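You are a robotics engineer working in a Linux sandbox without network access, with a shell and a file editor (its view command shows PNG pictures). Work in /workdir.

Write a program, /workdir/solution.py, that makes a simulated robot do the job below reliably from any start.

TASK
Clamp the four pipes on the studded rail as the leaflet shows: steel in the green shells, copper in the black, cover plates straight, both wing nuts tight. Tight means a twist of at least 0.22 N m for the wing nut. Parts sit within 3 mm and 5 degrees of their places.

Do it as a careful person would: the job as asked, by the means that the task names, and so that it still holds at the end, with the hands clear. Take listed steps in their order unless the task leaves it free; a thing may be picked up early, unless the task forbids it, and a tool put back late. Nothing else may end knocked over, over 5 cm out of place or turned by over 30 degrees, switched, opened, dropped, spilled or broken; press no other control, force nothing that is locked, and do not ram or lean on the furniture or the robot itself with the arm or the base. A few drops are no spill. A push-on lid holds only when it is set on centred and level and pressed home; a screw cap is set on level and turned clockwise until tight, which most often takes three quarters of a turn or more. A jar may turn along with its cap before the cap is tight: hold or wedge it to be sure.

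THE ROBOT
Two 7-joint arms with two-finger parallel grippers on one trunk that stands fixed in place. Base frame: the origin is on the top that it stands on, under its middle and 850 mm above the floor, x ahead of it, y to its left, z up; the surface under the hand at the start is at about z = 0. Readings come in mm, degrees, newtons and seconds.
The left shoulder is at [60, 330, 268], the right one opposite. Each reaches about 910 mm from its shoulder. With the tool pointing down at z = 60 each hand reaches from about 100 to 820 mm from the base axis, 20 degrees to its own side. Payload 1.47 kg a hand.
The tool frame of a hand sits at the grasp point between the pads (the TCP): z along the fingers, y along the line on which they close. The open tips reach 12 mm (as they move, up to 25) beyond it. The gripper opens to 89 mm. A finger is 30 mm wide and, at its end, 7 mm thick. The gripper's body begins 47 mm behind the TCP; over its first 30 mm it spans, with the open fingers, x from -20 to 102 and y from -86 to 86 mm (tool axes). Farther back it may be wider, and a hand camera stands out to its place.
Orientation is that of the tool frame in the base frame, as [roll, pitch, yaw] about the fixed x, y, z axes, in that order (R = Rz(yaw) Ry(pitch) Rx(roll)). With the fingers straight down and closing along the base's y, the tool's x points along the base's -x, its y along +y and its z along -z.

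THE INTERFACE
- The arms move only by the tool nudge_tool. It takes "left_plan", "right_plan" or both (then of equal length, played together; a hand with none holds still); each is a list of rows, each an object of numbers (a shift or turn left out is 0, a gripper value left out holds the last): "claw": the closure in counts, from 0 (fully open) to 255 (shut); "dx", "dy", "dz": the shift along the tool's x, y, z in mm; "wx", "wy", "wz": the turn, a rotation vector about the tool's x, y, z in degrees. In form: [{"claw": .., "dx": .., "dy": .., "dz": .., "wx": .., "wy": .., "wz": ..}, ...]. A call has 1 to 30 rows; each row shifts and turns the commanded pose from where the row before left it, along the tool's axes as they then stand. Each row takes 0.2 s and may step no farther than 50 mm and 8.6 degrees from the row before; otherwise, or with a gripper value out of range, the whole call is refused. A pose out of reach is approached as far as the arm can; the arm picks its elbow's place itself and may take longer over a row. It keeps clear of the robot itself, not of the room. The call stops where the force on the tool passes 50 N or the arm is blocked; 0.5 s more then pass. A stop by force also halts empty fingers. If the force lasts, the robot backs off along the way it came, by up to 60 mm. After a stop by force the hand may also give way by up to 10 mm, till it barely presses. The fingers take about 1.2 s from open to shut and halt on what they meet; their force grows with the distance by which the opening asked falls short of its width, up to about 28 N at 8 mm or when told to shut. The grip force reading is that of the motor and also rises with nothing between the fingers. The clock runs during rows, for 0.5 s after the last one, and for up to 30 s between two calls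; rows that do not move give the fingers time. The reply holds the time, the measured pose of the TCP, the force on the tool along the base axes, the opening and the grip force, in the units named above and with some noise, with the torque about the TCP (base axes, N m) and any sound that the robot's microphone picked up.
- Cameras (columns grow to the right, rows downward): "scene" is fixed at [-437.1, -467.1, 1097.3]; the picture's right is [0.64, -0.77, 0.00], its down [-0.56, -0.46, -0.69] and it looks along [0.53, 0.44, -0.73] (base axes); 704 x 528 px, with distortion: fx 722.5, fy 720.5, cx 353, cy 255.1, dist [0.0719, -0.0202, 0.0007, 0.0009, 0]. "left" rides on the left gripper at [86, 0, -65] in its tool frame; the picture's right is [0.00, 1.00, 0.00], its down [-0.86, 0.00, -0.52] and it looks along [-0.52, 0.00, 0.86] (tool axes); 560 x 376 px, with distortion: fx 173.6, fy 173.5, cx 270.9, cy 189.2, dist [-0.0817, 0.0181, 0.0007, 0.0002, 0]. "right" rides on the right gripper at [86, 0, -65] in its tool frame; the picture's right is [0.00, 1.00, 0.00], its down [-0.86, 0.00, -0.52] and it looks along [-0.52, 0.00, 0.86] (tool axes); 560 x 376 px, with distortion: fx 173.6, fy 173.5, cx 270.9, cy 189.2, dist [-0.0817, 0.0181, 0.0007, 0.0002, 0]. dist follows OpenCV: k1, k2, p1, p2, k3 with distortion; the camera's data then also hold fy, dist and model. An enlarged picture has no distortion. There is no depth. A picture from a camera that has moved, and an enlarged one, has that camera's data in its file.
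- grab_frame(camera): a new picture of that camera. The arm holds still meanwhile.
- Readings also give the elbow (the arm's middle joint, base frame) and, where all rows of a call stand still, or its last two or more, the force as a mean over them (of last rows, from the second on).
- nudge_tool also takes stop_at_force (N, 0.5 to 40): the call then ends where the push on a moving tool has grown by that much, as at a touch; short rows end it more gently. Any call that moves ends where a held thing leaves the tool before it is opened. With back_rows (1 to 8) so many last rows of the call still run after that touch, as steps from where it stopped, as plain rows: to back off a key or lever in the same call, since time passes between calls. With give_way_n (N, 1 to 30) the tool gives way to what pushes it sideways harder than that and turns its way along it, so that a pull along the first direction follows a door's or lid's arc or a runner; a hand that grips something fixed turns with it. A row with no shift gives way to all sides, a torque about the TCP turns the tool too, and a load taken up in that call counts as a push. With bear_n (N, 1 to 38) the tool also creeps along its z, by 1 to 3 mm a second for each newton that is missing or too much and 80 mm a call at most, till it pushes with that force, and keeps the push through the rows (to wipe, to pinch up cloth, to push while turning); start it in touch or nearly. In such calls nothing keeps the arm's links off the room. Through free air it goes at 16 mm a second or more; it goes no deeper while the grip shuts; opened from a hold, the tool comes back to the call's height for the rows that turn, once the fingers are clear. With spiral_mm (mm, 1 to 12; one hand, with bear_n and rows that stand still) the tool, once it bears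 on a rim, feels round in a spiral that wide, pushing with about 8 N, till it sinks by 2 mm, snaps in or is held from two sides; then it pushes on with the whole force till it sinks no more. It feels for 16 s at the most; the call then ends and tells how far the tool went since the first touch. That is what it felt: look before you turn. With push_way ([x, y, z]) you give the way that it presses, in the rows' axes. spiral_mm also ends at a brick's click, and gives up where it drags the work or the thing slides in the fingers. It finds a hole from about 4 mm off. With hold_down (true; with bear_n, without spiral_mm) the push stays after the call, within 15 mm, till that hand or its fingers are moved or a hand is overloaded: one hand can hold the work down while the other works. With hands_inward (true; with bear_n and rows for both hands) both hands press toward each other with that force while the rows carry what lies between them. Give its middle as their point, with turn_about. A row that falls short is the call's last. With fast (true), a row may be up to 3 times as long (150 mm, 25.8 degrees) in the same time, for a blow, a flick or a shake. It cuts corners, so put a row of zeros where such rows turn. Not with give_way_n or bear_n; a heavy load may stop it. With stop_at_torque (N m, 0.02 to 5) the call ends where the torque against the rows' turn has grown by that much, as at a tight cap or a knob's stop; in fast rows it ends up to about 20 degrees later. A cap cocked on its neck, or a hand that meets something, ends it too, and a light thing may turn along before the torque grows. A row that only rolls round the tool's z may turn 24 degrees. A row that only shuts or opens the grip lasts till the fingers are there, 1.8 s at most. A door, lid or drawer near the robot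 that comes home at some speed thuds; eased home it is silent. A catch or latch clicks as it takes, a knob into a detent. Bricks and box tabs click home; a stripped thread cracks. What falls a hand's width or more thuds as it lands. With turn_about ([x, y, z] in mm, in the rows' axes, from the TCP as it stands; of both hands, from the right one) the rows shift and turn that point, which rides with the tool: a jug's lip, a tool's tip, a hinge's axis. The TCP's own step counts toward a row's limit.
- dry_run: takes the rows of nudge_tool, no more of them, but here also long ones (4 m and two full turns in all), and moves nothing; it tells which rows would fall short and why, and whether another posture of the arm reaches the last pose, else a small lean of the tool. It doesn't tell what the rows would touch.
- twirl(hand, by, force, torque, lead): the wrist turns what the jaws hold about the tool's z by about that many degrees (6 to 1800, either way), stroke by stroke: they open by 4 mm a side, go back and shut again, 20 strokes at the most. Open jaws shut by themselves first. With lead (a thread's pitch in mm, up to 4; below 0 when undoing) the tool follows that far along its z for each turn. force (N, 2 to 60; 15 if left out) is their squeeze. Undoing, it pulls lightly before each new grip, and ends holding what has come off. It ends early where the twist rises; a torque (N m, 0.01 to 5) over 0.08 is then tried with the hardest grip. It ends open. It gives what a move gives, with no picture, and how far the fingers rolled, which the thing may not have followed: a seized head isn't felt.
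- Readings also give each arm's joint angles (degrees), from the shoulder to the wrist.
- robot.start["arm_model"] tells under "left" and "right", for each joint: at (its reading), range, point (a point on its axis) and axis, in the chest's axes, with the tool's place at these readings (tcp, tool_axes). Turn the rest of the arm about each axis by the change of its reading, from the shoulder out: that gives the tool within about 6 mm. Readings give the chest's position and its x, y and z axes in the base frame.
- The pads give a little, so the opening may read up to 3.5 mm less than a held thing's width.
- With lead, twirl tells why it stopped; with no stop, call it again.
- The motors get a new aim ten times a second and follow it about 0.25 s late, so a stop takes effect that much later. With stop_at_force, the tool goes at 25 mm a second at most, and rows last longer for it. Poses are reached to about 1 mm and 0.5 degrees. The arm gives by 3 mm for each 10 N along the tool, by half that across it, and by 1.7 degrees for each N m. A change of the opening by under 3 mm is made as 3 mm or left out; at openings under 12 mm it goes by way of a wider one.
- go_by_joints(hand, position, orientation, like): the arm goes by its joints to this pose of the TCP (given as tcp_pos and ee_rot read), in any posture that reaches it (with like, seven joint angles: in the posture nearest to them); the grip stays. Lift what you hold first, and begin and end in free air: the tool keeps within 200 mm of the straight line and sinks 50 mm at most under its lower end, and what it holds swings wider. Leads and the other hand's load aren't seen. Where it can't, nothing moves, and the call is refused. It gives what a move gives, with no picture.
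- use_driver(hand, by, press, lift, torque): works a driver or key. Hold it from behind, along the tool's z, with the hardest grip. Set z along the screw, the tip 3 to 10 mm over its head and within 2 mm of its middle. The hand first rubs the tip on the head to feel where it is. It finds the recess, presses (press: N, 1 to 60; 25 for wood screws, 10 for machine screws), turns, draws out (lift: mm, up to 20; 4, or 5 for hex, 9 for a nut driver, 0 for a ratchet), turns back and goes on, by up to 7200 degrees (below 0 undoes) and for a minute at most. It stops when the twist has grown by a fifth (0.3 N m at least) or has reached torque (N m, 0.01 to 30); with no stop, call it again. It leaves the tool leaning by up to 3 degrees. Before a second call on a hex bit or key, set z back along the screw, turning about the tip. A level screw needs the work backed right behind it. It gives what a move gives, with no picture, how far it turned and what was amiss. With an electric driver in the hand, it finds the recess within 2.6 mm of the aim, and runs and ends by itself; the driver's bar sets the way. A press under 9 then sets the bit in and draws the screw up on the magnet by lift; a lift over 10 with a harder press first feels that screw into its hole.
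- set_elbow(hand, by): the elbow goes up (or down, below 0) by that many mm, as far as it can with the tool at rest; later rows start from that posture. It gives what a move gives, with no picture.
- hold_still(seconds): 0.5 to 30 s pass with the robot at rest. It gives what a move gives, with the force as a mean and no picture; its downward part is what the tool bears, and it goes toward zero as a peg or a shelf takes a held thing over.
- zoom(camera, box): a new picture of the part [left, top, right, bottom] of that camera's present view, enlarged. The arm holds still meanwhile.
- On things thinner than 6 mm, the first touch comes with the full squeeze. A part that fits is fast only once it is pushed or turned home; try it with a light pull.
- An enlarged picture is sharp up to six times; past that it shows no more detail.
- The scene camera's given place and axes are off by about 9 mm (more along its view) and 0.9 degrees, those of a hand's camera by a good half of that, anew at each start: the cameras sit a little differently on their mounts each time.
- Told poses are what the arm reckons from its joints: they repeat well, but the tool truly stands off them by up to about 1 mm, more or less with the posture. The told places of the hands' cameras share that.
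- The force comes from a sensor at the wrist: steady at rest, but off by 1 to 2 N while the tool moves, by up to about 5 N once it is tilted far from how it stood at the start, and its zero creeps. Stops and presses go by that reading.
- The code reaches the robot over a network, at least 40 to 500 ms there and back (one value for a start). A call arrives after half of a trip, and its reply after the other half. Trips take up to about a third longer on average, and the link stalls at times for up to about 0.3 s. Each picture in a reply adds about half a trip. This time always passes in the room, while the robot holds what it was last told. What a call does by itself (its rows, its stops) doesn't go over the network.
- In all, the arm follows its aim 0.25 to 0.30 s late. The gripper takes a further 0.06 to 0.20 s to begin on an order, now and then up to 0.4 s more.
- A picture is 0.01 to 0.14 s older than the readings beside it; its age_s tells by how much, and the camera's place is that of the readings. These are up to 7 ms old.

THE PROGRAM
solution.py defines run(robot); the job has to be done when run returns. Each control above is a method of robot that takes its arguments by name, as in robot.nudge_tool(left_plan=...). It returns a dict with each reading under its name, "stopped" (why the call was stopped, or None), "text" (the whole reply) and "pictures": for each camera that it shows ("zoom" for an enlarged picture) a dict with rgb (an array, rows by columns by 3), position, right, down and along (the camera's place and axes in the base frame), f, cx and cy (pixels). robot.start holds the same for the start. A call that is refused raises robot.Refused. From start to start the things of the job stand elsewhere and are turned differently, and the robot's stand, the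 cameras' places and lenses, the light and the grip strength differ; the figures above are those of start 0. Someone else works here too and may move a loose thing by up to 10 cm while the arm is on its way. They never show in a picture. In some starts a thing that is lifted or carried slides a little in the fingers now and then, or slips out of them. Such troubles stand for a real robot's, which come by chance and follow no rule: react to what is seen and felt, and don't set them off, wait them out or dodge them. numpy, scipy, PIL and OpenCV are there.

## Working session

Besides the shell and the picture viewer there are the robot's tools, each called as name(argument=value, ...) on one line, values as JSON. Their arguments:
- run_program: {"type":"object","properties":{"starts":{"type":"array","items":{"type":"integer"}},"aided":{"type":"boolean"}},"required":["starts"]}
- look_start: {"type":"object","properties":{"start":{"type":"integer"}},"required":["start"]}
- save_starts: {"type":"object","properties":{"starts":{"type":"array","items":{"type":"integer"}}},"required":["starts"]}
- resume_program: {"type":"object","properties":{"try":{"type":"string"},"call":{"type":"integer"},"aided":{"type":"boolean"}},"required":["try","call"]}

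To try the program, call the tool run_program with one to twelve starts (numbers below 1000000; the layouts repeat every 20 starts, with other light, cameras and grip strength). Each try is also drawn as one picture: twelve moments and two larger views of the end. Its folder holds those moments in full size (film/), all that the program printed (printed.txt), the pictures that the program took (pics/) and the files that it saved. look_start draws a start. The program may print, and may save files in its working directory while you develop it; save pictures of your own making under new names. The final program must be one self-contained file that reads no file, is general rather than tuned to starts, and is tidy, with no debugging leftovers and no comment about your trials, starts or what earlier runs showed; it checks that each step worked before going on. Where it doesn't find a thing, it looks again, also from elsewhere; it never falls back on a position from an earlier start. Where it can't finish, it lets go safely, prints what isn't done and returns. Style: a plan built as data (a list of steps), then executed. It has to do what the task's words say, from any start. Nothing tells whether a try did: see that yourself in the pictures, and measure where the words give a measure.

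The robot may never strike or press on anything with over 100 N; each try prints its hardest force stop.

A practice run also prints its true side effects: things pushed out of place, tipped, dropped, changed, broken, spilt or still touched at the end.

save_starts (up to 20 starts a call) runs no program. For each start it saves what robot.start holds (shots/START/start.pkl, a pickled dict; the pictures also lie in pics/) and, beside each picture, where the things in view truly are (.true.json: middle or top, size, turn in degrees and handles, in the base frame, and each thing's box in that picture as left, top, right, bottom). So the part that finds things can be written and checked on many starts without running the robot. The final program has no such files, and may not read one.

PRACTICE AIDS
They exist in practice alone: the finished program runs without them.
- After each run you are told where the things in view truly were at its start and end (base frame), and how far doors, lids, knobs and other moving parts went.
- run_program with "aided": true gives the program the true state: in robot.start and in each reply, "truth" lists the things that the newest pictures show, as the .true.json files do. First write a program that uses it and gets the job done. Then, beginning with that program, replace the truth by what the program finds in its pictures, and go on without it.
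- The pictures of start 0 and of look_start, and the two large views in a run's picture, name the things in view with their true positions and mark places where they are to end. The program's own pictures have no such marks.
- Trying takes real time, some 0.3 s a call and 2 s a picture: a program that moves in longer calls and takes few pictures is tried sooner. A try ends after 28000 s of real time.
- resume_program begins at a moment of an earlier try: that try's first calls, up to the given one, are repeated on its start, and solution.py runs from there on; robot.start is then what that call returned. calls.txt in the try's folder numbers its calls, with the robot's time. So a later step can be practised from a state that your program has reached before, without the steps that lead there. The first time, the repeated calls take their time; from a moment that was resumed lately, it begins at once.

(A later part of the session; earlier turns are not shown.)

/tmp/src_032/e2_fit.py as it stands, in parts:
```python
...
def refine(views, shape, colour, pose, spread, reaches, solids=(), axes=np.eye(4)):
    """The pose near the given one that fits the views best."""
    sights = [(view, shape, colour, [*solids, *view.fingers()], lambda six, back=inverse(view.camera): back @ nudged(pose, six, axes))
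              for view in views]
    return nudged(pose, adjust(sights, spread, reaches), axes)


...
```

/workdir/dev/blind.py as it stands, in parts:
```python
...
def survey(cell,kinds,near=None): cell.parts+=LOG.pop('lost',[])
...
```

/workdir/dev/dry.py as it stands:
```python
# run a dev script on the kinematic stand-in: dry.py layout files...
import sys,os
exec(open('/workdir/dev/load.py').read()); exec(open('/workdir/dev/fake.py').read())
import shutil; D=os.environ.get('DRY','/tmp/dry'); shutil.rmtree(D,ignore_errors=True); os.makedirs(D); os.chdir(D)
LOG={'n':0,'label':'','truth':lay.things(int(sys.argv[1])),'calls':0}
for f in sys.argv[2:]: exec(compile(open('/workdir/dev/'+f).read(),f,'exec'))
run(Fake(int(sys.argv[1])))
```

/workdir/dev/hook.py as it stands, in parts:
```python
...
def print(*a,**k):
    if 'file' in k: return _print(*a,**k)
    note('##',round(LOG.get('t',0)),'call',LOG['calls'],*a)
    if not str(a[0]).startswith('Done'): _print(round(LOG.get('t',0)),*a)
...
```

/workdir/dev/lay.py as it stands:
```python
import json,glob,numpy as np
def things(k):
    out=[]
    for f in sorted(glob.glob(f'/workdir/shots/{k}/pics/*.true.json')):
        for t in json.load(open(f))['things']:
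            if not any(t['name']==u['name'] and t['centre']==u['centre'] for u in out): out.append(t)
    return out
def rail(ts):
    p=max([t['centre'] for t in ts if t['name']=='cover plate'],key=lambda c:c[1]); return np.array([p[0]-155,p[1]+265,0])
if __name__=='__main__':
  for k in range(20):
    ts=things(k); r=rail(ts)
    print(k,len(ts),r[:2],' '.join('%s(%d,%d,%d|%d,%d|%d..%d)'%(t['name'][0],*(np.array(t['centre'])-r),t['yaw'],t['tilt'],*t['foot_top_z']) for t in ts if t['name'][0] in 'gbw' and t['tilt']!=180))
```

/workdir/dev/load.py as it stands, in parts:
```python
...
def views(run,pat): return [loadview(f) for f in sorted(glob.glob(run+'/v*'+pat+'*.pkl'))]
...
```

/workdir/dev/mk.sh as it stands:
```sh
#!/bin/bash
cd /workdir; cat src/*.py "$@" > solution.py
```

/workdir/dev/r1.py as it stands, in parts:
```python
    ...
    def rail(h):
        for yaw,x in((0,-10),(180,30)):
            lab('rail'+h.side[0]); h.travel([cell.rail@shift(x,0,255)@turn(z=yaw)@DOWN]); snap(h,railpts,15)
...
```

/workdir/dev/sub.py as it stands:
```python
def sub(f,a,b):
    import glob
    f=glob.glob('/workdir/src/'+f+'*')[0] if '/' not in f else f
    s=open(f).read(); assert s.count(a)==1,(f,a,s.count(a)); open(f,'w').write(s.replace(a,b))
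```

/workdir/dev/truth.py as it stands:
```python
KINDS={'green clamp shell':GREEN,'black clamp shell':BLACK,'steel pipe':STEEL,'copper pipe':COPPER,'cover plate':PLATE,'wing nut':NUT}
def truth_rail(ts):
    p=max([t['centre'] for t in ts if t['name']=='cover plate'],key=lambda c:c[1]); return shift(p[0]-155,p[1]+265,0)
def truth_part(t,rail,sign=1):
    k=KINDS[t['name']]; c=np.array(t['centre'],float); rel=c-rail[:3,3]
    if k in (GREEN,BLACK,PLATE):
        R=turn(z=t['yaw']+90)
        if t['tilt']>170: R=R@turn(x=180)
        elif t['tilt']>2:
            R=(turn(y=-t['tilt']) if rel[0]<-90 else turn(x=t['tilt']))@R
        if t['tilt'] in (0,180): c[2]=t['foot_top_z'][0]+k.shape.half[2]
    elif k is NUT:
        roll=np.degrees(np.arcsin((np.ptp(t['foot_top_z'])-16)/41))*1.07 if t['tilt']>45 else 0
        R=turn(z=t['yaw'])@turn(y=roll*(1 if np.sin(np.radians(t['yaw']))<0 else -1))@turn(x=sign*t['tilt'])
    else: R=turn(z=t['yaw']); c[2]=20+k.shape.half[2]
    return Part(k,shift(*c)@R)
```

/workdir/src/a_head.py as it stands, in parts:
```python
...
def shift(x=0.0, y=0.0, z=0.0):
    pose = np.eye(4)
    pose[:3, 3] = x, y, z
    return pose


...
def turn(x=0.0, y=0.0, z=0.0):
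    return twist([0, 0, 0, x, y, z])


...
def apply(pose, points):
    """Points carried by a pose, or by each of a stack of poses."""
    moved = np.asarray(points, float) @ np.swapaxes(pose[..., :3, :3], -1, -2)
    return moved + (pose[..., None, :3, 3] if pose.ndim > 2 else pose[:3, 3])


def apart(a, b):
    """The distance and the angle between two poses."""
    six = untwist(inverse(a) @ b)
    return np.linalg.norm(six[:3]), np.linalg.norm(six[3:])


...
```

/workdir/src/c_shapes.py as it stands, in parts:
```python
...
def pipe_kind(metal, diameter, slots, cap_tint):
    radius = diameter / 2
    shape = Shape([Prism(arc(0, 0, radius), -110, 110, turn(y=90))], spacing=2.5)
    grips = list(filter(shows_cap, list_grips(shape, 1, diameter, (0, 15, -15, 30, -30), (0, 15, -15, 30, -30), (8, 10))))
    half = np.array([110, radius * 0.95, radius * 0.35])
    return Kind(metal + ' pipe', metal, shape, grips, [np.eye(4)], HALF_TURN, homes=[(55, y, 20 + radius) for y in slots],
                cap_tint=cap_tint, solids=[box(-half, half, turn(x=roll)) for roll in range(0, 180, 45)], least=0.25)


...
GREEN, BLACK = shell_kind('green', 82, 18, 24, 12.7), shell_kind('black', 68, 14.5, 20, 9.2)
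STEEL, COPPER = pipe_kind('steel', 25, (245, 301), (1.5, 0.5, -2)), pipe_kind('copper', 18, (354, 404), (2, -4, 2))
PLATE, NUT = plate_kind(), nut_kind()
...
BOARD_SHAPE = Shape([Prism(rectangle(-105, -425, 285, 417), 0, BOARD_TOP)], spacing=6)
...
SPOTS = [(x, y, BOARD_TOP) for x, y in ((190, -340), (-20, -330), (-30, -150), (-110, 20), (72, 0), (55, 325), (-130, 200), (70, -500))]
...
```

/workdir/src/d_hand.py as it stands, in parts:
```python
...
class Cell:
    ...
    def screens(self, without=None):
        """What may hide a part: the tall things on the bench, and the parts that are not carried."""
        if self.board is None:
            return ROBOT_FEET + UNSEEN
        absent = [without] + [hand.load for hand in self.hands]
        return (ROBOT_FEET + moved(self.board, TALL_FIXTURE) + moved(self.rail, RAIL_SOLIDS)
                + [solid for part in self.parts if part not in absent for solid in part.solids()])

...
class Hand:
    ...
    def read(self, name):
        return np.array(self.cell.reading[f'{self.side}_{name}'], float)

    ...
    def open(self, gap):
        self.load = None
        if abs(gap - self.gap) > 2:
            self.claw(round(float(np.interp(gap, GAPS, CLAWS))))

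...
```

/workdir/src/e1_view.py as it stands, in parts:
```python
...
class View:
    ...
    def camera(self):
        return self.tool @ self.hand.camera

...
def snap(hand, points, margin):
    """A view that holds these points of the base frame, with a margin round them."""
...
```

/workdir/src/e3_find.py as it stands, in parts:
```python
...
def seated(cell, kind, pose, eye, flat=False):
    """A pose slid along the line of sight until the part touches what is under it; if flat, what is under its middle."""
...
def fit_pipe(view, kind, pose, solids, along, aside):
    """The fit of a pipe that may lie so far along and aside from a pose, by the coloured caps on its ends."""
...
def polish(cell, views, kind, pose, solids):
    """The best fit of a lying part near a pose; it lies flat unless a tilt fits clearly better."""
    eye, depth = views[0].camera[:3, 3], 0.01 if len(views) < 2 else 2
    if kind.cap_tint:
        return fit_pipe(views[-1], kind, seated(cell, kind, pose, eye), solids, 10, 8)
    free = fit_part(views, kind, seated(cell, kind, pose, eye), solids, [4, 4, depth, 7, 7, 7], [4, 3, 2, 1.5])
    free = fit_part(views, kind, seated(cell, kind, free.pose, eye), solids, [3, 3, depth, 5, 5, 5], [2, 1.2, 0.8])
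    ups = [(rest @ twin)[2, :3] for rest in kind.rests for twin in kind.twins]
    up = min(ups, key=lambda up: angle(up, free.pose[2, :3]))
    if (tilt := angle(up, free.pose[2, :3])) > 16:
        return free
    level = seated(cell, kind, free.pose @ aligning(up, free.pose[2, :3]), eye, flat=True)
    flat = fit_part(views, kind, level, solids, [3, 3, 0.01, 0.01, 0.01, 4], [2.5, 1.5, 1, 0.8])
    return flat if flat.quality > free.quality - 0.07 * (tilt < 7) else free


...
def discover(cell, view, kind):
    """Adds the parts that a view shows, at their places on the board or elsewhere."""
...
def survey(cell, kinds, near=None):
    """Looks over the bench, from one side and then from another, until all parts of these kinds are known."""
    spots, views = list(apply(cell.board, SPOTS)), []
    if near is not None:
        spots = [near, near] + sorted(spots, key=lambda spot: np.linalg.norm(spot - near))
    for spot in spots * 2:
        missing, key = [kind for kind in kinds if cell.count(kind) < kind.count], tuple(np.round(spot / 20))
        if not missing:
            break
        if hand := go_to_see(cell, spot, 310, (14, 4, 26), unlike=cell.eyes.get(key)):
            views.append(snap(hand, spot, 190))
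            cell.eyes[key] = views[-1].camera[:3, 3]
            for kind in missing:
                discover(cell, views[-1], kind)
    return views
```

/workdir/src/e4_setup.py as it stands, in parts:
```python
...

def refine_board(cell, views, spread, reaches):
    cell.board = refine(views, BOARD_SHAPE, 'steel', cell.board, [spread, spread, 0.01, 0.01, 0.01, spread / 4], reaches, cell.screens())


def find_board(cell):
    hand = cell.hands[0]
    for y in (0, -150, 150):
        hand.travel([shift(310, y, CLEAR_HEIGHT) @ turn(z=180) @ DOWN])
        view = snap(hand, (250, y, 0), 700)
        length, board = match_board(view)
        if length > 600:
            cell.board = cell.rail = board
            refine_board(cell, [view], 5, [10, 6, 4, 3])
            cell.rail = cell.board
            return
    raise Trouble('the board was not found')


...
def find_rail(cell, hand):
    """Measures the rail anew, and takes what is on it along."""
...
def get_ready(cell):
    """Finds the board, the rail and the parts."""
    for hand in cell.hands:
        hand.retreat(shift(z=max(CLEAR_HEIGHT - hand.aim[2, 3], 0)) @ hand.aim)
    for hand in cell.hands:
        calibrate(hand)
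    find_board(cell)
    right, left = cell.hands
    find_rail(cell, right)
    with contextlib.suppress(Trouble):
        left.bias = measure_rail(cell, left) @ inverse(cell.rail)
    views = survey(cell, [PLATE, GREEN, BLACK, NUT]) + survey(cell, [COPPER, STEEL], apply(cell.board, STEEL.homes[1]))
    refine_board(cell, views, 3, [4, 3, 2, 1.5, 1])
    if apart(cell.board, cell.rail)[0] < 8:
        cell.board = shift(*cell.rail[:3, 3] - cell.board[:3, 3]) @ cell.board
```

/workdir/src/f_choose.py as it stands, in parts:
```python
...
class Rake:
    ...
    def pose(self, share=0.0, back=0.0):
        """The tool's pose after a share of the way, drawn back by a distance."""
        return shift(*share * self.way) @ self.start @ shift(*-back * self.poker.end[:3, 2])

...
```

```bash
cd /workdir && cat dev/hook.py dev/sub.py dev/off.py dev/load.py dev/near.py dev/sl.sh; ls runs | tail -12
```

```text
# ======== development hooks
import pickle, time, inspect
np.set_printoptions(precision=2,suppress=True,linewidth=170)
LOG={'n':0,'label':'','truth':None,'calls':0}
_view_init=View.__init__
def _saving_init(self,picture,hand):
    _view_init(self,picture,hand)
    fr=inspect.stack(0)[2]; L=fr.frame.f_locals; cell=hand.cell
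    if fr.function.startswith('<') or fr.function=='look_at': fr=inspect.stack(0)[3]; L=fr.frame.f_locals
    kind=L.get('kind') or getattr(L.get('part'),'kind',None)
    LOG['n']+=1; self.name='v%03d_%s%s'%(LOG['n'],fr.function.replace('_',''),'-'+hand.side[0]+('-'+kind.name.split()[0] if kind and fr.function!='survey' else ''))
    extra={k:L[k] for k in('point','radius','spot') if k in L}
    if 'part' in L and L['part'] in cell.parts: extra['part']=cell.parts.index(L['part'])
    pickle.dump(dict(png=cv2.imencode('.png',self.rgb)[1].tobytes(),f=self.focal,cx=self.centre[0],cy=self.centre[1],tool=self.tool,gap=self.gap,side=hand.side,camera=hand.camera,truth=LOG['truth'],extra=extra,rail=cell.rail,board=cell.board,robot=cell.robot_solids(),call=LOG['calls'],joints=[h.joints for h in cell.hands],parts=[(p.kind.name,p.pose,p.placed) for p in cell.parts],load=(hand.load.kind.name,hand.load_pose) if hand.load else None),open(self.name+'.pkl','wb'))
View.__init__=_saving_init
_call=Cell.call
def _logging_call(self,control,**a):
    LOG['calls']+=1
    try: r=_call(self,control,**a)
    except Refusal as e: note('REFUSED',e,a,[h.joints for h in self.hands]); raise
    if r.get('truth') is not None: LOG['truth']=r['truth']
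    return r
Cell.call=_logging_call
def note(*a): print(*a,file=open('log.txt','a'))
def things_of(t): return t['things'] if isinstance(t,dict) else t
_print=print
def print(*a,**k):
    if 'file' in k: return _print(*a,**k)
    note('##',round(LOG.get('t',0)),'call',LOG['calls'],*a)
    if not str(a[0]).startswith('Done'): _print(round(LOG.get('t',0)),*a)
def truth_near(kind,p):
    ts=[t for t in things_of(LOG['truth'] or []) if t['name'].split()[0]==kind.name.split()[0]]
    if not ts: return 'no truth'
    t=min(ts,key=lambda t:np.linalg.norm(np.array(t['centre'])-p)); return 'err %s (yaw %s tilt %s)'%((p-np.array(t['centre'])).round(1),t['yaw'],t['tilt'])
def yaw_of(P): return round(float(np.degrees(np.arctan2(P[1,0],P[0,0]))),1)
def wrap(name,after=None,before=None):
    f=globals()[name]
    def g(*a,**k):
        if before: before(*a,**k)
        r=f(*a,**k)
        if after: after(r,*a,**k)
        return r
    globals()[name]=g
def state(cell):
    ix=lambda p: cell.parts.index(p) if p else None
    return dict(board=cell.board,rail=cell.rail,parts=[(p.kind.name,p.pose,p.placed) for p in cell.parts],hands=[(h.camera,h.aim,ix(h.load),h.load_pose,h.load_origin,h.load_seen) for h in cell.hands],bias=[h.bias for h in cell.hands],reading={k:v for k,v in cell.reading.items() if k not in('pictures','truth')},start={k:(v if k!='pictures' else {c:{**p,'rgb':p['rgb'].shape} for c,p in v.items()}) for k,v in cell.robot.start.items() if k!='truth'},calls=LOG['calls'])
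def save_state(cell,name): pickle.dump(state(cell),open('s%03d_%s.pkl'%(LOG['calls'],name),'wb'))
def f1(x): return np.round(x,1)
wrap('identify',lambda f,cell,views,kind,point,*a,**k: note('  identify',[v.name for v in views],(point-cell.board[:3,3]).round(),'->',f1(f.pose[:3,3]-cell.board[:3,3]),'yaw',yaw_of(f.pose),'up',f.pose[2,:3],'q %.2f'%f.quality,truth_near(kind,f.pose[:3,3])))
wrap('fit_on_rail',lambda f,cell,view,part,pose: note('  on rail',view.name,f1(untwist(inverse(pose)@f.pose)),'q %.2f'%f.quality,truth_near(part.kind,f.pose[:3,3])))
wrap('fit_rail',lambda f,cell,views,*a: note('  rail',[v.name for v in views],f1(f.pose[:3,3]),yaw_of(f.pose),'q %.2f'%f.quality))
wrap('take',None,lambda cell,part,c: note(' take',LOG['calls'],part.kind.name,f1(part.pose[:3,3]-cell.board[:3,3]),c.hand.side,'FINAL' if c.final else 'stage','w %.1f o %.0f'%(c.grip.width,c.opening),'at',f1(c.grip.pose[:3,3]+c.grip.pose[:3,2]*finger_reach(c.grip.width)),'lean %.0f -> %.0f'%(angle((part.pose@c.grip.pose)[:3,2],-UP),angle((c.goal@c.grip.pose)[:3,2],-UP)),'goal',f1(c.goal[:3,3]-cell.board[:3,3]),'tip %.0f'%angle(c.goal[:3,2],UP)))
wrap('grasp',lambda r,hand,part,grip: note('  gap',hand.gap,'force',hand.read('force'),f1(untwist(hand.load_pose@grip.pose))))
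wrap('seen_in_hand',lambda r,hand: note('  in hand',LOG['n'],f1(untwist(r@inverse(hand.load_pose))[3:]),f1(r[:3,3]-hand.load_pose[:3,3]),'gap',hand.gap,truth_near(hand.load.kind,(hand.pose@hand.load_pose)[:3,3])))
wrap('release',None,lambda hand: note('  release at',f1(untwist(inverse(hand.cell.rail)@hand.load.pose)[:3]),hand.read('force')))
wrap('choose_part',None,lambda cell,step: save_state(cell,'choose'))
_move=Hand.move
def _noting_move(self,control,**a):
    p,t=self.pose,self.cell.reading['time_s']
    try: return _move(self,control,**a)
    finally:
        r=self.cell.reading; LOG['t']=r['time_s']
        _print(LOG['calls'],round(r['time_s']),self.side[0],control[:5],*[k[:6] for k in a if k in('bear_n','spiral_mm','stop_at_force','stop_at_torque')],self.joints.round(),f1(self.pose[:3,3]),self.gap,self.read('force'),self.read('wrist_torque')[2],(r['stopped'] or '')[:150],file=open('moves.txt','a'))
        if r['stopped'] or 'bear_n' in a or 'stop_at_torque' in a or a.get(self.side+'_plan',[{}])[0]=={'wz':2.5}: note('    move',LOG['calls'],{k:v for k,v in a.items() if k in('bear_n','spiral_mm','stop_at_force','stop_at_torque')},f1(self.pose[:3,3]-p[:3,3]),'turn %.0f gap %.0f'%(untwist(inverse(p)@self.pose)[5],self.gap),'F',self.read('force'),'T',self.read('wrist_torque'),'%.1fs'%(r['time_s']-t),(r['stopped'] or '')[:70])
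Hand.move=_noting_move
wrap('rake_out',lambda r,cell,part,d: note('  raked to',f1(part.pose[:3,3]-cell.board[:3,3])),lambda cell,part,d: note(' rake',LOG['calls'],part.kind.name,f1(part.pose[:3,3]-cell.board[:3,3]),d.hand.side,'by',d.way.round(),'tool z',d.start[:3,2],'y',d.start[:3,1],'end',f1((d.start@d.poker.end)[:3,3]-cell.board[:3,3]),(d.start@d.poker.end)[:3,2],'PIPE' if d.poker.pipe else ''))
wrap('calibrate',lambda r,hand: note('  camera',hand.side,f1(untwist(inverse(CAMERA)@hand.camera))))
def restore_state(robot,S,fresh=True):
    """A cell in a saved state; the readings are the robot's if fresh."""
    now=robot.start; st=dict(S['start']); st['pictures']={c:{**p,'rgb':np.zeros(p['rgb'],np.uint8)} for c,p in st['pictures'].items()}
    robot.start=st; cell=Cell(robot); cell.reading=now if fresh and 'left_tcp_pos' in now else S['reading']
    kinds={k.name:k for k in(GREEN,BLACK,STEEL,COPPER,PLATE,NUT)}
    cell.board,cell.rail=S['board'],S['rail']; cell.parts=[Part(kinds[n],P,pl) for n,P,pl in S['parts']]
    for h,(h.camera,h.aim,i,h.load_pose,h.load_origin,h.load_seen) in zip(cell.hands,S['hands']): h.load=None if i is None else cell.parts[i]
    for h,b in zip(cell.hands,S.get('bias',[])): h.bias=b
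    LOG['calls']=S['calls']; return cell
def sub(f,a,b):
    import glob
    f=glob.glob('/workdir/src/'+f+'*')[0] if '/' not in f else f
    s=open(f).read(); assert s.count(a)==1,(f,a,s.count(a)); open(f,'w').write(s.replace(a,b))
exec(open('/workdir/dev/load.py').read()); exec(open('/workdir/dev/fake.py').read()); LOG={}
_h=open('/workdir/dev/hook.py').read(); exec(_h[_h.index('def restore_state'):])
import sys,glob,pickle,time,json,os
os.environ['OMP_NUM_THREADS']=os.environ['OPENBLAS_NUM_THREADS']='1'
sys.path.insert(0,'/workdir/dev')
for f in sorted(glob.glob('/workdir/src/*.py')): exec(compile(open(f).read(),f,'exec'))
np.set_printoptions(precision=2,suppress=True,linewidth=170); cv2.setNumThreads(1)
exec(open('/workdir/dev/truth.py').read())
import lay
BYNAME={k.name:k for k in KINDS.values()}
class FakeCell(Cell):
    def __init__(s,d):
        s.rail,s.board,s.hands,s.d=d['rail'],d.get('board',d['rail']),[],d
        s.parts=[Part(BYNAME[n],P,pl) for n,P,pl in d['parts']]
    def robot_solids(s): return s.d.get('robot',[])
class FakeHand: pass
def loadview(f):
    d=pickle.load(open(f,'rb')); h=FakeHand(); h.side,h.camera,h.pose,h.gap,h.cell=d['side'],d['camera'],d['tool'],d['gap'],FakeCell(d)
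    h.load,h.load_pose=(Part(BYNAME[d['load'][0]],np.eye(4)),d['load'][1]) if d.get('load') else (None,None)
    v=View(dict(rgb=cv2.imdecode(np.frombuffer(d['png'],np.uint8),1),f=d['f'],cx=d['cx'],cy=d['cy']),h); v.d=d; v.cell=h.cell; v.x=d['extra']; v.name=f.split('/')[-1][:-4]; v.file=f
    return v
def views(run,pat): return [loadview(f) for f in sorted(glob.glob(run+'/v*'+pat+'*.pkl'))]
def truths(run):
    k=int(run.rstrip('/').split('start')[-1])%20; ts=lay.things(k); rail=truth_rail(ts); return rail,[truth_part(t,rail) for t in ts]
def montage(ims,cols,scale=1,f='/workdir/v/a.png',names=None):
    ims=[cv2.resize(np.ascontiguousarray(i),None,fx=scale,fy=scale,interpolation=cv2.INTER_AREA) for i in ims]
    h=max(i.shape[0] for i in ims); w=max(i.shape[1] for i in ims); rows=(len(ims)+cols-1)//cols
    m=np.zeros((h*rows,w*cols,3),np.uint8)
    for k,i in enumerate(ims):
        if i.ndim==2: i=np.dstack([i]*3)
        i=np.ascontiguousarray(i.astype(np.uint8))
        if names: cv2.putText(i,names[k],(3,11),0,.4,(255,0,0),1)
        m[k//cols*h:k//cols*h+i.shape[0],k%cols*w:k%cols*w+i.shape[1]]=i
    cv2.imwrite(f,m[...,::-1])
def overlay(v,items,k=1,colour=(255,0,255),im=None):
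    im=cv2.resize(v.rgb,None,fx=k,fy=k,interpolation=cv2.INTER_CUBIC) if im is None else im
    for it in items:
        o=it if isinstance(it,Outline) else Outline(v,it[0],inverse(v.camera)@it[1],v.fingers())
        for p,r in zip(o.pixels,o.rim):
            p=(p+.5)*k-.5
            if 0<=p[0]<im.shape[1]-1 and 0<=p[1]<im.shape[0]-1: cv2.circle(im,(int(round(p[0])),int(round(p[1]))),1,colour if r else (0,255,255),-1)
    return im
exec(open('/workdir/dev/off.py').read())
import re
def near(run,call,n=3):
    st=max((f for f in glob.glob(run+'/s*_choose.pkl') if int(f.split('/')[-1][1:4])<=call)); cell=offline(st,int(run.split('start')[-1])%20)
    l=[l for l in open(run+'/moves.txt') if int(l.split()[0])==call][0]; m=re.findall(r'\[([^]]*)\]',l); q=np.array(m[0].split(),float); p=np.array(m[1].split(),float); gap=float(l.split(']')[2].split()[0])
    h=cell.hands[l.split()[2]=='l']; T=h.chain.tool(q); body=gripper_balls(gap); c,r=h.balls(q[None],body); c=c[0]+p-T[:3,3]
    print(run[-8:],call,'tcp',p-cell.board[:3,3],'x',T[:3,0],'y',T[:3,1],'z',T[:3,2],'gap',gap,'q',q)
    out=[]
    for P,half in cell.solids():
        d=distance_to_boxes(c,[(P,half)])-r; d[:7]=99; i=d.argmin(); out.append((d[i],i,P[:3,3]-cell.board[:3,3],half))
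    for d,i,P,half in sorted(out,key=lambda e:e[0])[:n]: print('   %.1f'%d,'arm %d'%i if i<25 else body[i-25].round(),'at',(c[i]-cell.board[:3,3]).round(),'solid',P.round(),half.round())
if __name__=='__main__':
    for a in sys.argv[1:]: r,c=a.split(':'); near('/workdir/runs/'+r,int(c),4)
# sl.sh run from-regex [lines]
awk -v r="$2" '$0~r{p=1} p' /workdir/runs/$1/log.txt | grep -v "release at" | sed 's/identify \[.v\([0-9]*\)_\([a-z]\)[^]]*\] \[[^]]*\]/v\1\2/; s/stopped in row/row/; s/(.* hand): the force.*//; s/{.stop_at_force.: \(.\)}/f\1/; s/ T \[[^]]*\]//; s/  */ /g; s/\[ /[/g; s/\. / /g' | cut -c1-150 | head -${3:-40}
035_start19
035_start9
036_start16
036_start36
037_start128
037_start129
037_start130
037_start131
037_start132
037_start133
037_start134
037_start135
```

```bash
cd /workdir && cat > /tmp/ed1.py <<'EOF'
exec(open('dev/sub.py').read())
sub('e4',"""def refine_board(cell, views, spread, reaches):
    cell.board = refine(views, BOARD_SHAPE, 'steel', cell.board, [spread, spread, 0.01, 0.01, 0.01, spread / 4], reaches, cell.screens())


""","")
sub('e4',"""            refine_board(cell, [view], 5, [10, 6, 4, 3])
            cell.rail = cell.board
            return
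""","""            spread = [5, 5, 0.01, 0.01, 0.01, 1.25]
            cell.board = cell.rail = refine([view], BOARD_SHAPE, 'steel', board, spread, [10, 6, 4, 3], cell.screens())
            return
""")
sub('e4',"""    find_rail(cell, right)
    with""","""    find_rail(cell, right)
    distance, degrees = apart(cell.board, cell.rail)
    if distance < 25 and degrees < 4:       # the rail stands on its mark then, and shows best where the board is
        cell.board = cell.rail
    with""")
sub('e4',"""    views = survey(cell, [PLATE, GREEN, BLACK, NUT]) + survey(cell, [COPPER, STEEL], apply(cell.board, STEEL.homes[1]))
    refine_board(cell, views, 3, [4, 3, 2, 1.5, 1])
    if apart(cell.board, cell.rail)[0] < 8:
        cell.board = shift(*cell.rail[:3, 3] - cell.board[:3, 3]) @ cell.board
""","""    survey(cell, [PLATE, GREEN, BLACK, NUT])
    survey(cell, [COPPER, STEEL], apply(cell.board, STEEL.homes[1]))
""")
sub('e3',"spots, views = list(apply(cell.board, SPOTS)), []","spots = list(apply(cell.board, SPOTS))")
sub('e3',"""            views.append(snap(hand, spot, 190))
            cell.eyes[key] = views[-1].camera[:3, 3]
            for kind in missing:
                discover(cell, views[-1], kind)
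    return views
""","""            view = snap(hand, spot, 190)
            cell.eyes[key] = view.camera[:3, 3]
            for kind in missing:
                discover(cell, view, kind)
""")
sub('e3',"""        return fit_pipe(views[-1], kind, seated(cell, kind, pose, eye), solids, 10, 8)
""","""        unrolled = pose @ turn(x=-np.degrees(np.arctan2(pose[2, 1], pose[2, 2])))
        return fit_pipe(views[-1], kind, seated(cell, kind, unrolled, eye), solids, 10, 8)
""")
sub('c_',"least=0.25)","least=0.2)")
EOF
python3 /tmp/ed1.py; python3 - <<'EOF'
exec(open('/workdir/dev/load.py').read())
p=turn(z=30)@turn(y=10)@turn(x=28)
q=p@turn(x=-np.degrees(np.arctan2(p[2,1],p[2,2])))
print(p,q)
EOF
for s in 129:786 130:551 134:591; do r=${s%:*}; echo == $r; grep -n "^## .*\(wing nut tight.*: \)" runs/037_start$r/log.txt; done
```

```text
[[ 0.85 -0.37  0.37  0.  ]
 [ 0.49  0.81 -0.33  0.  ]
 [-0.17  0.46  0.87  0.  ]
 [ 0.    0.    0.    1.  ]] [[ 0.85 -0.5   0.15  0.  ]
 [ 0.49  0.87  0.09  0.  ]
 [-0.17  0.    0.98  0.  ]
 [ 0.    0.    0.    1.  ]]
== 129
232:## 786 call 468 wing nut tight on the right stud: the fingers did not get hold of the wing nut
235:## 794 call 473 wing nut tight on the right stud: the wing nut is not where it was
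== 130
182:## 506 call 310 wing nut tight on the left stud: the wing nut needs another grip
192:## 551 call 334 wing nut tight on the left stud: the fingers did not get hold of the wing nut
195:## 556 call 336 wing nut tight on the left stud: the wing nut is not where it was
== 134
190:## 591 call 349 wing nut tight on the left stud: the fingers did not get hold of the wing nut
```

```bash
cd /workdir && sed -n 222,246p runs/037_start129/log.txt | cut -c1-220; echo; sed -n 178,204p runs/037_start130/log.txt | cut -c1-220; echo; sed -n 184,198p runs/037_start134/log.txt | cut -c1-220
```

```text
## 737 call 440 Done: wing nut tight on the left stud
 take 440 wing nut [  32.5 -244.9   20. ] right stage w 40.8 o 57 at [-0.  -7.3 11.5] lean 0 -> 64 goal [  28.9 -385.1   24.9] tip 26
  identify ['v092_remeasure-r-wing'] [  33. -245.   20.] -> [  31.8 -245.    20. ] yaw 17.8 up [-0.  1.  0.] q 0.51 err [ 0.2 -1.   0. ] (yaw 18.0 tilt 90)
  gap 40.3 force [ 0.1 -0.2  0.2] [-0.4  0.  -0.2  0.   0.1 -0. ]
  in hand 93 [ 0.1  1.5 -0.3] [-0.1  0.  -0.4] gap 40.3 err [-0.2 -1.1 -0. ] (yaw 18.0 tilt 90)
  in hand 94 [ 0.1  1.4 -0.2] [-0.2  0.  -0.3] gap 40.3 err [0.4 0.3 1. ] (yaw -75.0 tilt 26)
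  release at [  29.8 -385.    25.5] [0.6 0.4 1.4]
  identify ['v095_remeasure-r-wing'] [  29. -385.   25.] -> [  33.5 -384.7   22.5] yaw 112.1 up [ 0. -0.  1.] q 0.55 err [-0.1 -0.6 -0.5] (yaw -68.0 tilt 0)
 take 458 wing nut [  33.5 -384.7   22.5] left FINAL w 3.8 o 20 at [0.  0.  0.8] lean 0 -> 0 goal [ -0.3 -62.5 196.3] tip 0
  identify ['v096_remeasure-l-wing'] [  34. -385.   22.] -> [  33.9 -384.5   22.5] yaw -68.0 up [0. 0. 1.] q 0.71 err [ 0.2 -0.5 -0.5] (yaw -68.0 tilt 0)
## 786 call 468 wing nut tight on the right stud: the fingers did not get hold of the wing nut
 take 468 wing nut [  33.9 -384.5   22.5] right FINAL w 3.8 o 20 at [0.  0.  0.8] lean 0 -> 0 goal [ -0.3 -62.5 196.3] tip 0
  identify ['v097_remeasure-r-wing'] [  34. -385.   22.] -> [  25.3 -408.8   20. ] yaw -85.7 up [-0.  1.  0.] q -0.49 err [-99.3 -34.7  -3. ] (yaw -77.0 tilt 0)
## 794 call 473 wing nut tight on the right stud: the wing nut is not where it was
  identify ['v099_examine-r-wing'] [ 125. -374.   20.] -> [ 124.3 -374.8   22.5] yaw 103.2 up [-0.  0.  1.] q 0.69 err [-0.3 -0.7 -0.5] (yaw -77.0 tilt 0)
 take 476 wing nut [ 124.3 -374.8   22.5] right FINAL w 3.8 o 20 at [0.  0.  0.8] lean 0 -> 0 goal [ -0.3 -62.5 196.3] tip 0
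  identify ['v100_remeasure-r-wing'] [ 124. -375.   22.] -> [ 124.  -374.5   22.5] yaw 102.7 up [-0.  0.  1.] q 0.74 err [-0.7 -0.4 -0.5] (yaw -77.0 tilt 0)
  gap 4.0 force [ 0.3 -0.2  0.8] [ 1.   0.  -0.8  0.   0.1  0. ]
  in hand 101 [-0.   2.1  0.2] [-0.  -0.  -0.3] gap 4.0 err [-0.5 -0.4 -0.6] (yaw -77.0 tilt 1)
  in hand 102 [-0.1  1.8  0.2] [-0.3 -0.1 -0.1] gap 4.0 err [-0.3 -0.9 -0.3] (yaw 0.0 tilt 0)
    move 488 {'bear_n': 4} [-0.6  1.1 -7.5] turn 0 gap 4 F [-1.1 -1.1  4.9] T [ 0.07  0.01 -0.01] 3.2s 
    move 489 {'bear_n': 5} [-1.2  0.2 -0.5] turn 180 gap 4 F [1.2 0.4 3.8] T [ 0.04 -0.14  0.02] 5.4s 
    move 490 {'bear_n': 3} [0.  0.1 0.1] turn 0 gap 4 F [-1.2 -2.4 -3. ] T [ 0.02  0.01 -0.01] 1.5s 
    move 495 {'stop_at_torque': 0.13} [-0.5  0.1 -0.6] turn 180 gap 4 F [-0.4 -0.1  0.2] T [ 0.04  0.01 -0.01] 3.6s 
    move 500 {'stop_at_torque': 0.13} [-1.  -0.1 -0.4] turn 180 gap 4 F [-2.3 -1.6  0.1] T [0.07 0.06 0.03] 3.6s 

  rail ['v086_measuremounted-r-cover'] [285.  150.5  -0. ] 0.2 q 0.50
## 494 call 305 Done: cover plate on the right stud
 take 305 wing nut [ -23.2 -439.1    8. ] left stage w 10.5 o 26 at [10.3  8.  -5.2] lean 0 -> 15 goal [ -17.7 -249.8   20. ] tip 90
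  identify ['v087_remeasure-l-wing'] [ -23. -439.    8.] -> [ -22.3 -439.2    8. ] yaw 47.1 up [-0.  1.  0.] q 0.71 err [ 0.3 -0.1 -0. ] (yaw 47.0 tilt 90)
## 506 call 310 wing nut tight on the left stud: the wing nut needs another grip
 take 310 wing nut [ -22.3 -439.2    8. ] left stage w 10.5 o 26 at [ 0.   4.8 -5.2] lean 0 -> 0 goal [ -17.7 -249.8   20. ] tip 90
  identify ['v088_remeasure-l-wing'] [ -22. -439.    8.] -> [ -22.8 -439.2    8. ] yaw 47.9 up [-0.  1.  0.] q 0.51 err [-0.2 -0.1  0. ] (yaw 47.0 tilt 90)
  gap 10.4 force [-0.5  0.4  0.4] [ 0.3  0.  -0.5  0.   0.   0. ]
  in hand 89 [-0.   3.3 -0.2] [-1.6  0.   0.8] gap 10.4 err [ 0.8  0.8 -0. ] (yaw 47.0 tilt 99)
  in hand 90 [ 0.1  0.9 -0.1] [-0.1  0.2 -0. ] gap 10.4 err [-0.9 -0.6  0.1] (yaw -136.0 tilt 97)
  release at [ -18.  -249.7   20.9] [-0.1  0.1  0.1]
  identify ['v091_remeasure-l-wing'] [ -18. -250.   20.] -> [ -14.2 -248.    20. ] yaw -133.3 up [-0.  1.  0.] q 0.81 err [ 0.4  1.  -0. ] (yaw -134.0 tilt 90)
 take 324 wing nut [ 260.7 -353.    20. ] right stage w 10.5 o 26 at [ 0.   3.1 -5.2] lean 0 -> 0 goal [  71.8 -295.8   20. ] tip 90
  identify ['v092_remeasure-r-wing'] [ 261. -353.   20.] -> [ 260.  -352.9   20. ] yaw 142.8 up [ 0.  1. -0.] q 0.72 err [-0.4  1.2  0. ] (yaw 143.0 tilt 90)
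## 551 call 334 wing nut tight on the left stud: the fingers did not get hold of the wing nut
 take 334 wing nut [ 260.  -352.9   20. ] right stage w 10.5 o 26 at [ 0.   3.1 -5.2] lean 0 -> 0 goal [  71.8 -295.8   20. ] tip 90
  identify ['v093_remeasure-r-wing'] [ 260. -353.   20.] -> [ 280.4 -349.5   19. ] yaw -96.7 up [-0.    0.87 -0.5 ] q -0.26 err [ 52.1 -61.4  -1. ] (yaw 135.0 tilt 90)
## 556 call 336 wing nut tight on the left stud: the wing nut is not where it was
  identify ['v095_examine-r-wing'] [ 225. -289.   20.] -> [ 229.1 -288.    20. ] yaw 134.6 up [-0.  1.  0.] q 0.67 err [0.8 0.1 0. ] (yaw 135.0 tilt 90)
 take 339 wing nut [ 229.1 -288.    20. ] right stage w 40.8 o 57 at [ 0.  -7.3  4.5] lean 0 -> 64 goal [  71.8 -295.8   24.9] tip 26
  identify ['v096_remeasure-r-wing'] [ 229. -288.   20.] -> [ 227.6 -289.1   20. ] yaw 134.8 up [-0.  1.  0.] q 0.75 err [-0.8 -1.   0. ] (yaw 135.0 tilt 90)
  gap 40.3 force [ 0.2 -0.6 -0.4] [-0.3  0.  -0.1  0.  -0.  -0. ]
  in hand 97 [ 0.1  1.4 -0.1] [ 0.3  0.  -1.1] gap 40.3 err [-0.3 -0.5 -0. ] (yaw 134.0 tilt 90)
  in hand 98 [ 0.1  1.4 -0.2] [ 0.1 -0.  -1. ] gap 40.3 err [ 0.4  0.8 -0.6] (yaw -121.0 tilt 26)
  release at [  71.2 -296.1   25.8] [ 0.2 -0.1 -0.7]
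  identify ['v099_remeasure-r-wing'] [  72. -296.   25.] -> [  74.2 -300.2   22.5] yaw 61.4 up [ 0. -0.  1.] q 0.63 err [ 0.9 -0.1 -0.5] (yaw -119.0 tilt 0)
 take 359 wing nut [  74.2 -300.2   22.5] left FINAL w 3.8 o 20 at [0.  0.  0.8] lean 0 -> 0 goal [ -0.2  62.5 196.3] tip 0

  on rail v090_measuremounted-r-cover [-0.2  0.1  0.  -0.  -0.   0.1] q 0.49 err [-0.9 -0.   0.3] (yaw 90.0 tilt 0)
  rail ['v090_measuremounted-r-cover'] [234.6 249.9  -0. ] 0.2 q 0.46
## 576 call 341 Done: cover plate on the right stud
 take 341 wing nut [ 247.9 -313.7   20. ] right stage w 40.8 o 49 at [-0.  -7.3 11.5] lean 0 -> 64 goal [  30.6 -385.    24.9] tip 26
  identify ['v091_remeasure-r-wing'] [ 248. -314.   20.] -> [ 248.  -312.5   20. ] yaw -13.6 up [-0.  1.  0.] q 0.77 err [0.3 0.6 0. ] (yaw -14.0 tilt 90)
    move 348 {'stop_at_force': 5} [ -0.4   0.1 -14.9] turn -0 gap 48 F [-0.5 -0.4  0. ] T [ 0.02 -0.06 -0.04] 1.8s stopped in row 6 (right hand): the force on the tool changed by as muc
## 591 call 349 wing nut tight on the left stud: the fingers did not get hold of the wing nut
 take 349 wing nut [ 248.  -312.5   20. ] right stage w 40.8 o 57 at [ 0.   3.7 -7. ] lean 45 -> 19 goal [ 225.6 -384.7   24.9] tip 26
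  identify ['v092_remeasure-r-wing'] [ 248. -313.   20.] -> [ 248.3 -311.9   20. ] yaw -12.6 up [-0.  1.  0.] q 0.71 err [0.6 1.2 0. ] (yaw -14.0 tilt 90)
  gap 40.3 force [-0.2  0.2 -0.6] [ 0.5  0.   0.5 -0.   0.2 -0. ]
  in hand 93 [ 0.   2.6 -0.1] [ 0.7 -0.1 -1.5] gap 40.3 err [0.4 1.3 0. ] (yaw -14.0 tilt 90)
  in hand 94 [ 0.  -0.8 -0.1] [ 1.  -0.2 -1.8] gap 40.3 err [ 0.1  0.6 -0.5] (yaw 14.0 tilt 26)
  release at [ 225.1 -384.6   24.7] [-0.2 -0.1 -0.8]
  identify ['v095_remeasure-r-wing'] [ 226. -385.   25.] -> [ 226.4 -379.6   22.5] yaw 14.2 up [-0. -0.  1.] q 0.64 err [-0.3  0.6 -0.5] (yaw 14.0 tilt 0)
 take 366 wing nut [ 226.4 -379.6   22.5] right FINAL w 3.8 o 20 at [0.  0.  0.8] lean 0 -> 0 goal [ -0.1  62.5 196.3] tip 0
```

```bash
cd /workdir && bash dev/mk.sh dev/hook.py && python3 -c "import ast;ast.parse(open('solution.py').read())" && cat dev/dryall.sh && df -h /workdir | tail -1 && du -sh runs
```

```text
#!/bin/bash
# dry run on the given layouts, two at a time
cd /workdir
one(){ DRY=/tmp/dry$1 timeout 1500 python3 dev/dry.py $1 hook.py blind.py > /tmp/dry_$1.txt 2>&1; }
export -f one
printf '%s\n' "$@" | xargs -P2 -I{} bash -c 'one {}'
for k in "$@"; do echo "== $k: $(grep -c ' take ' /tmp/dry$k/log.txt) takes"; awk '{$1="";print}' /tmp/dry_$k.txt | uniq -c | cut -c1-170; done
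/dev/vda        252G  4.8G   77G   6% /
3.4G	runs
```

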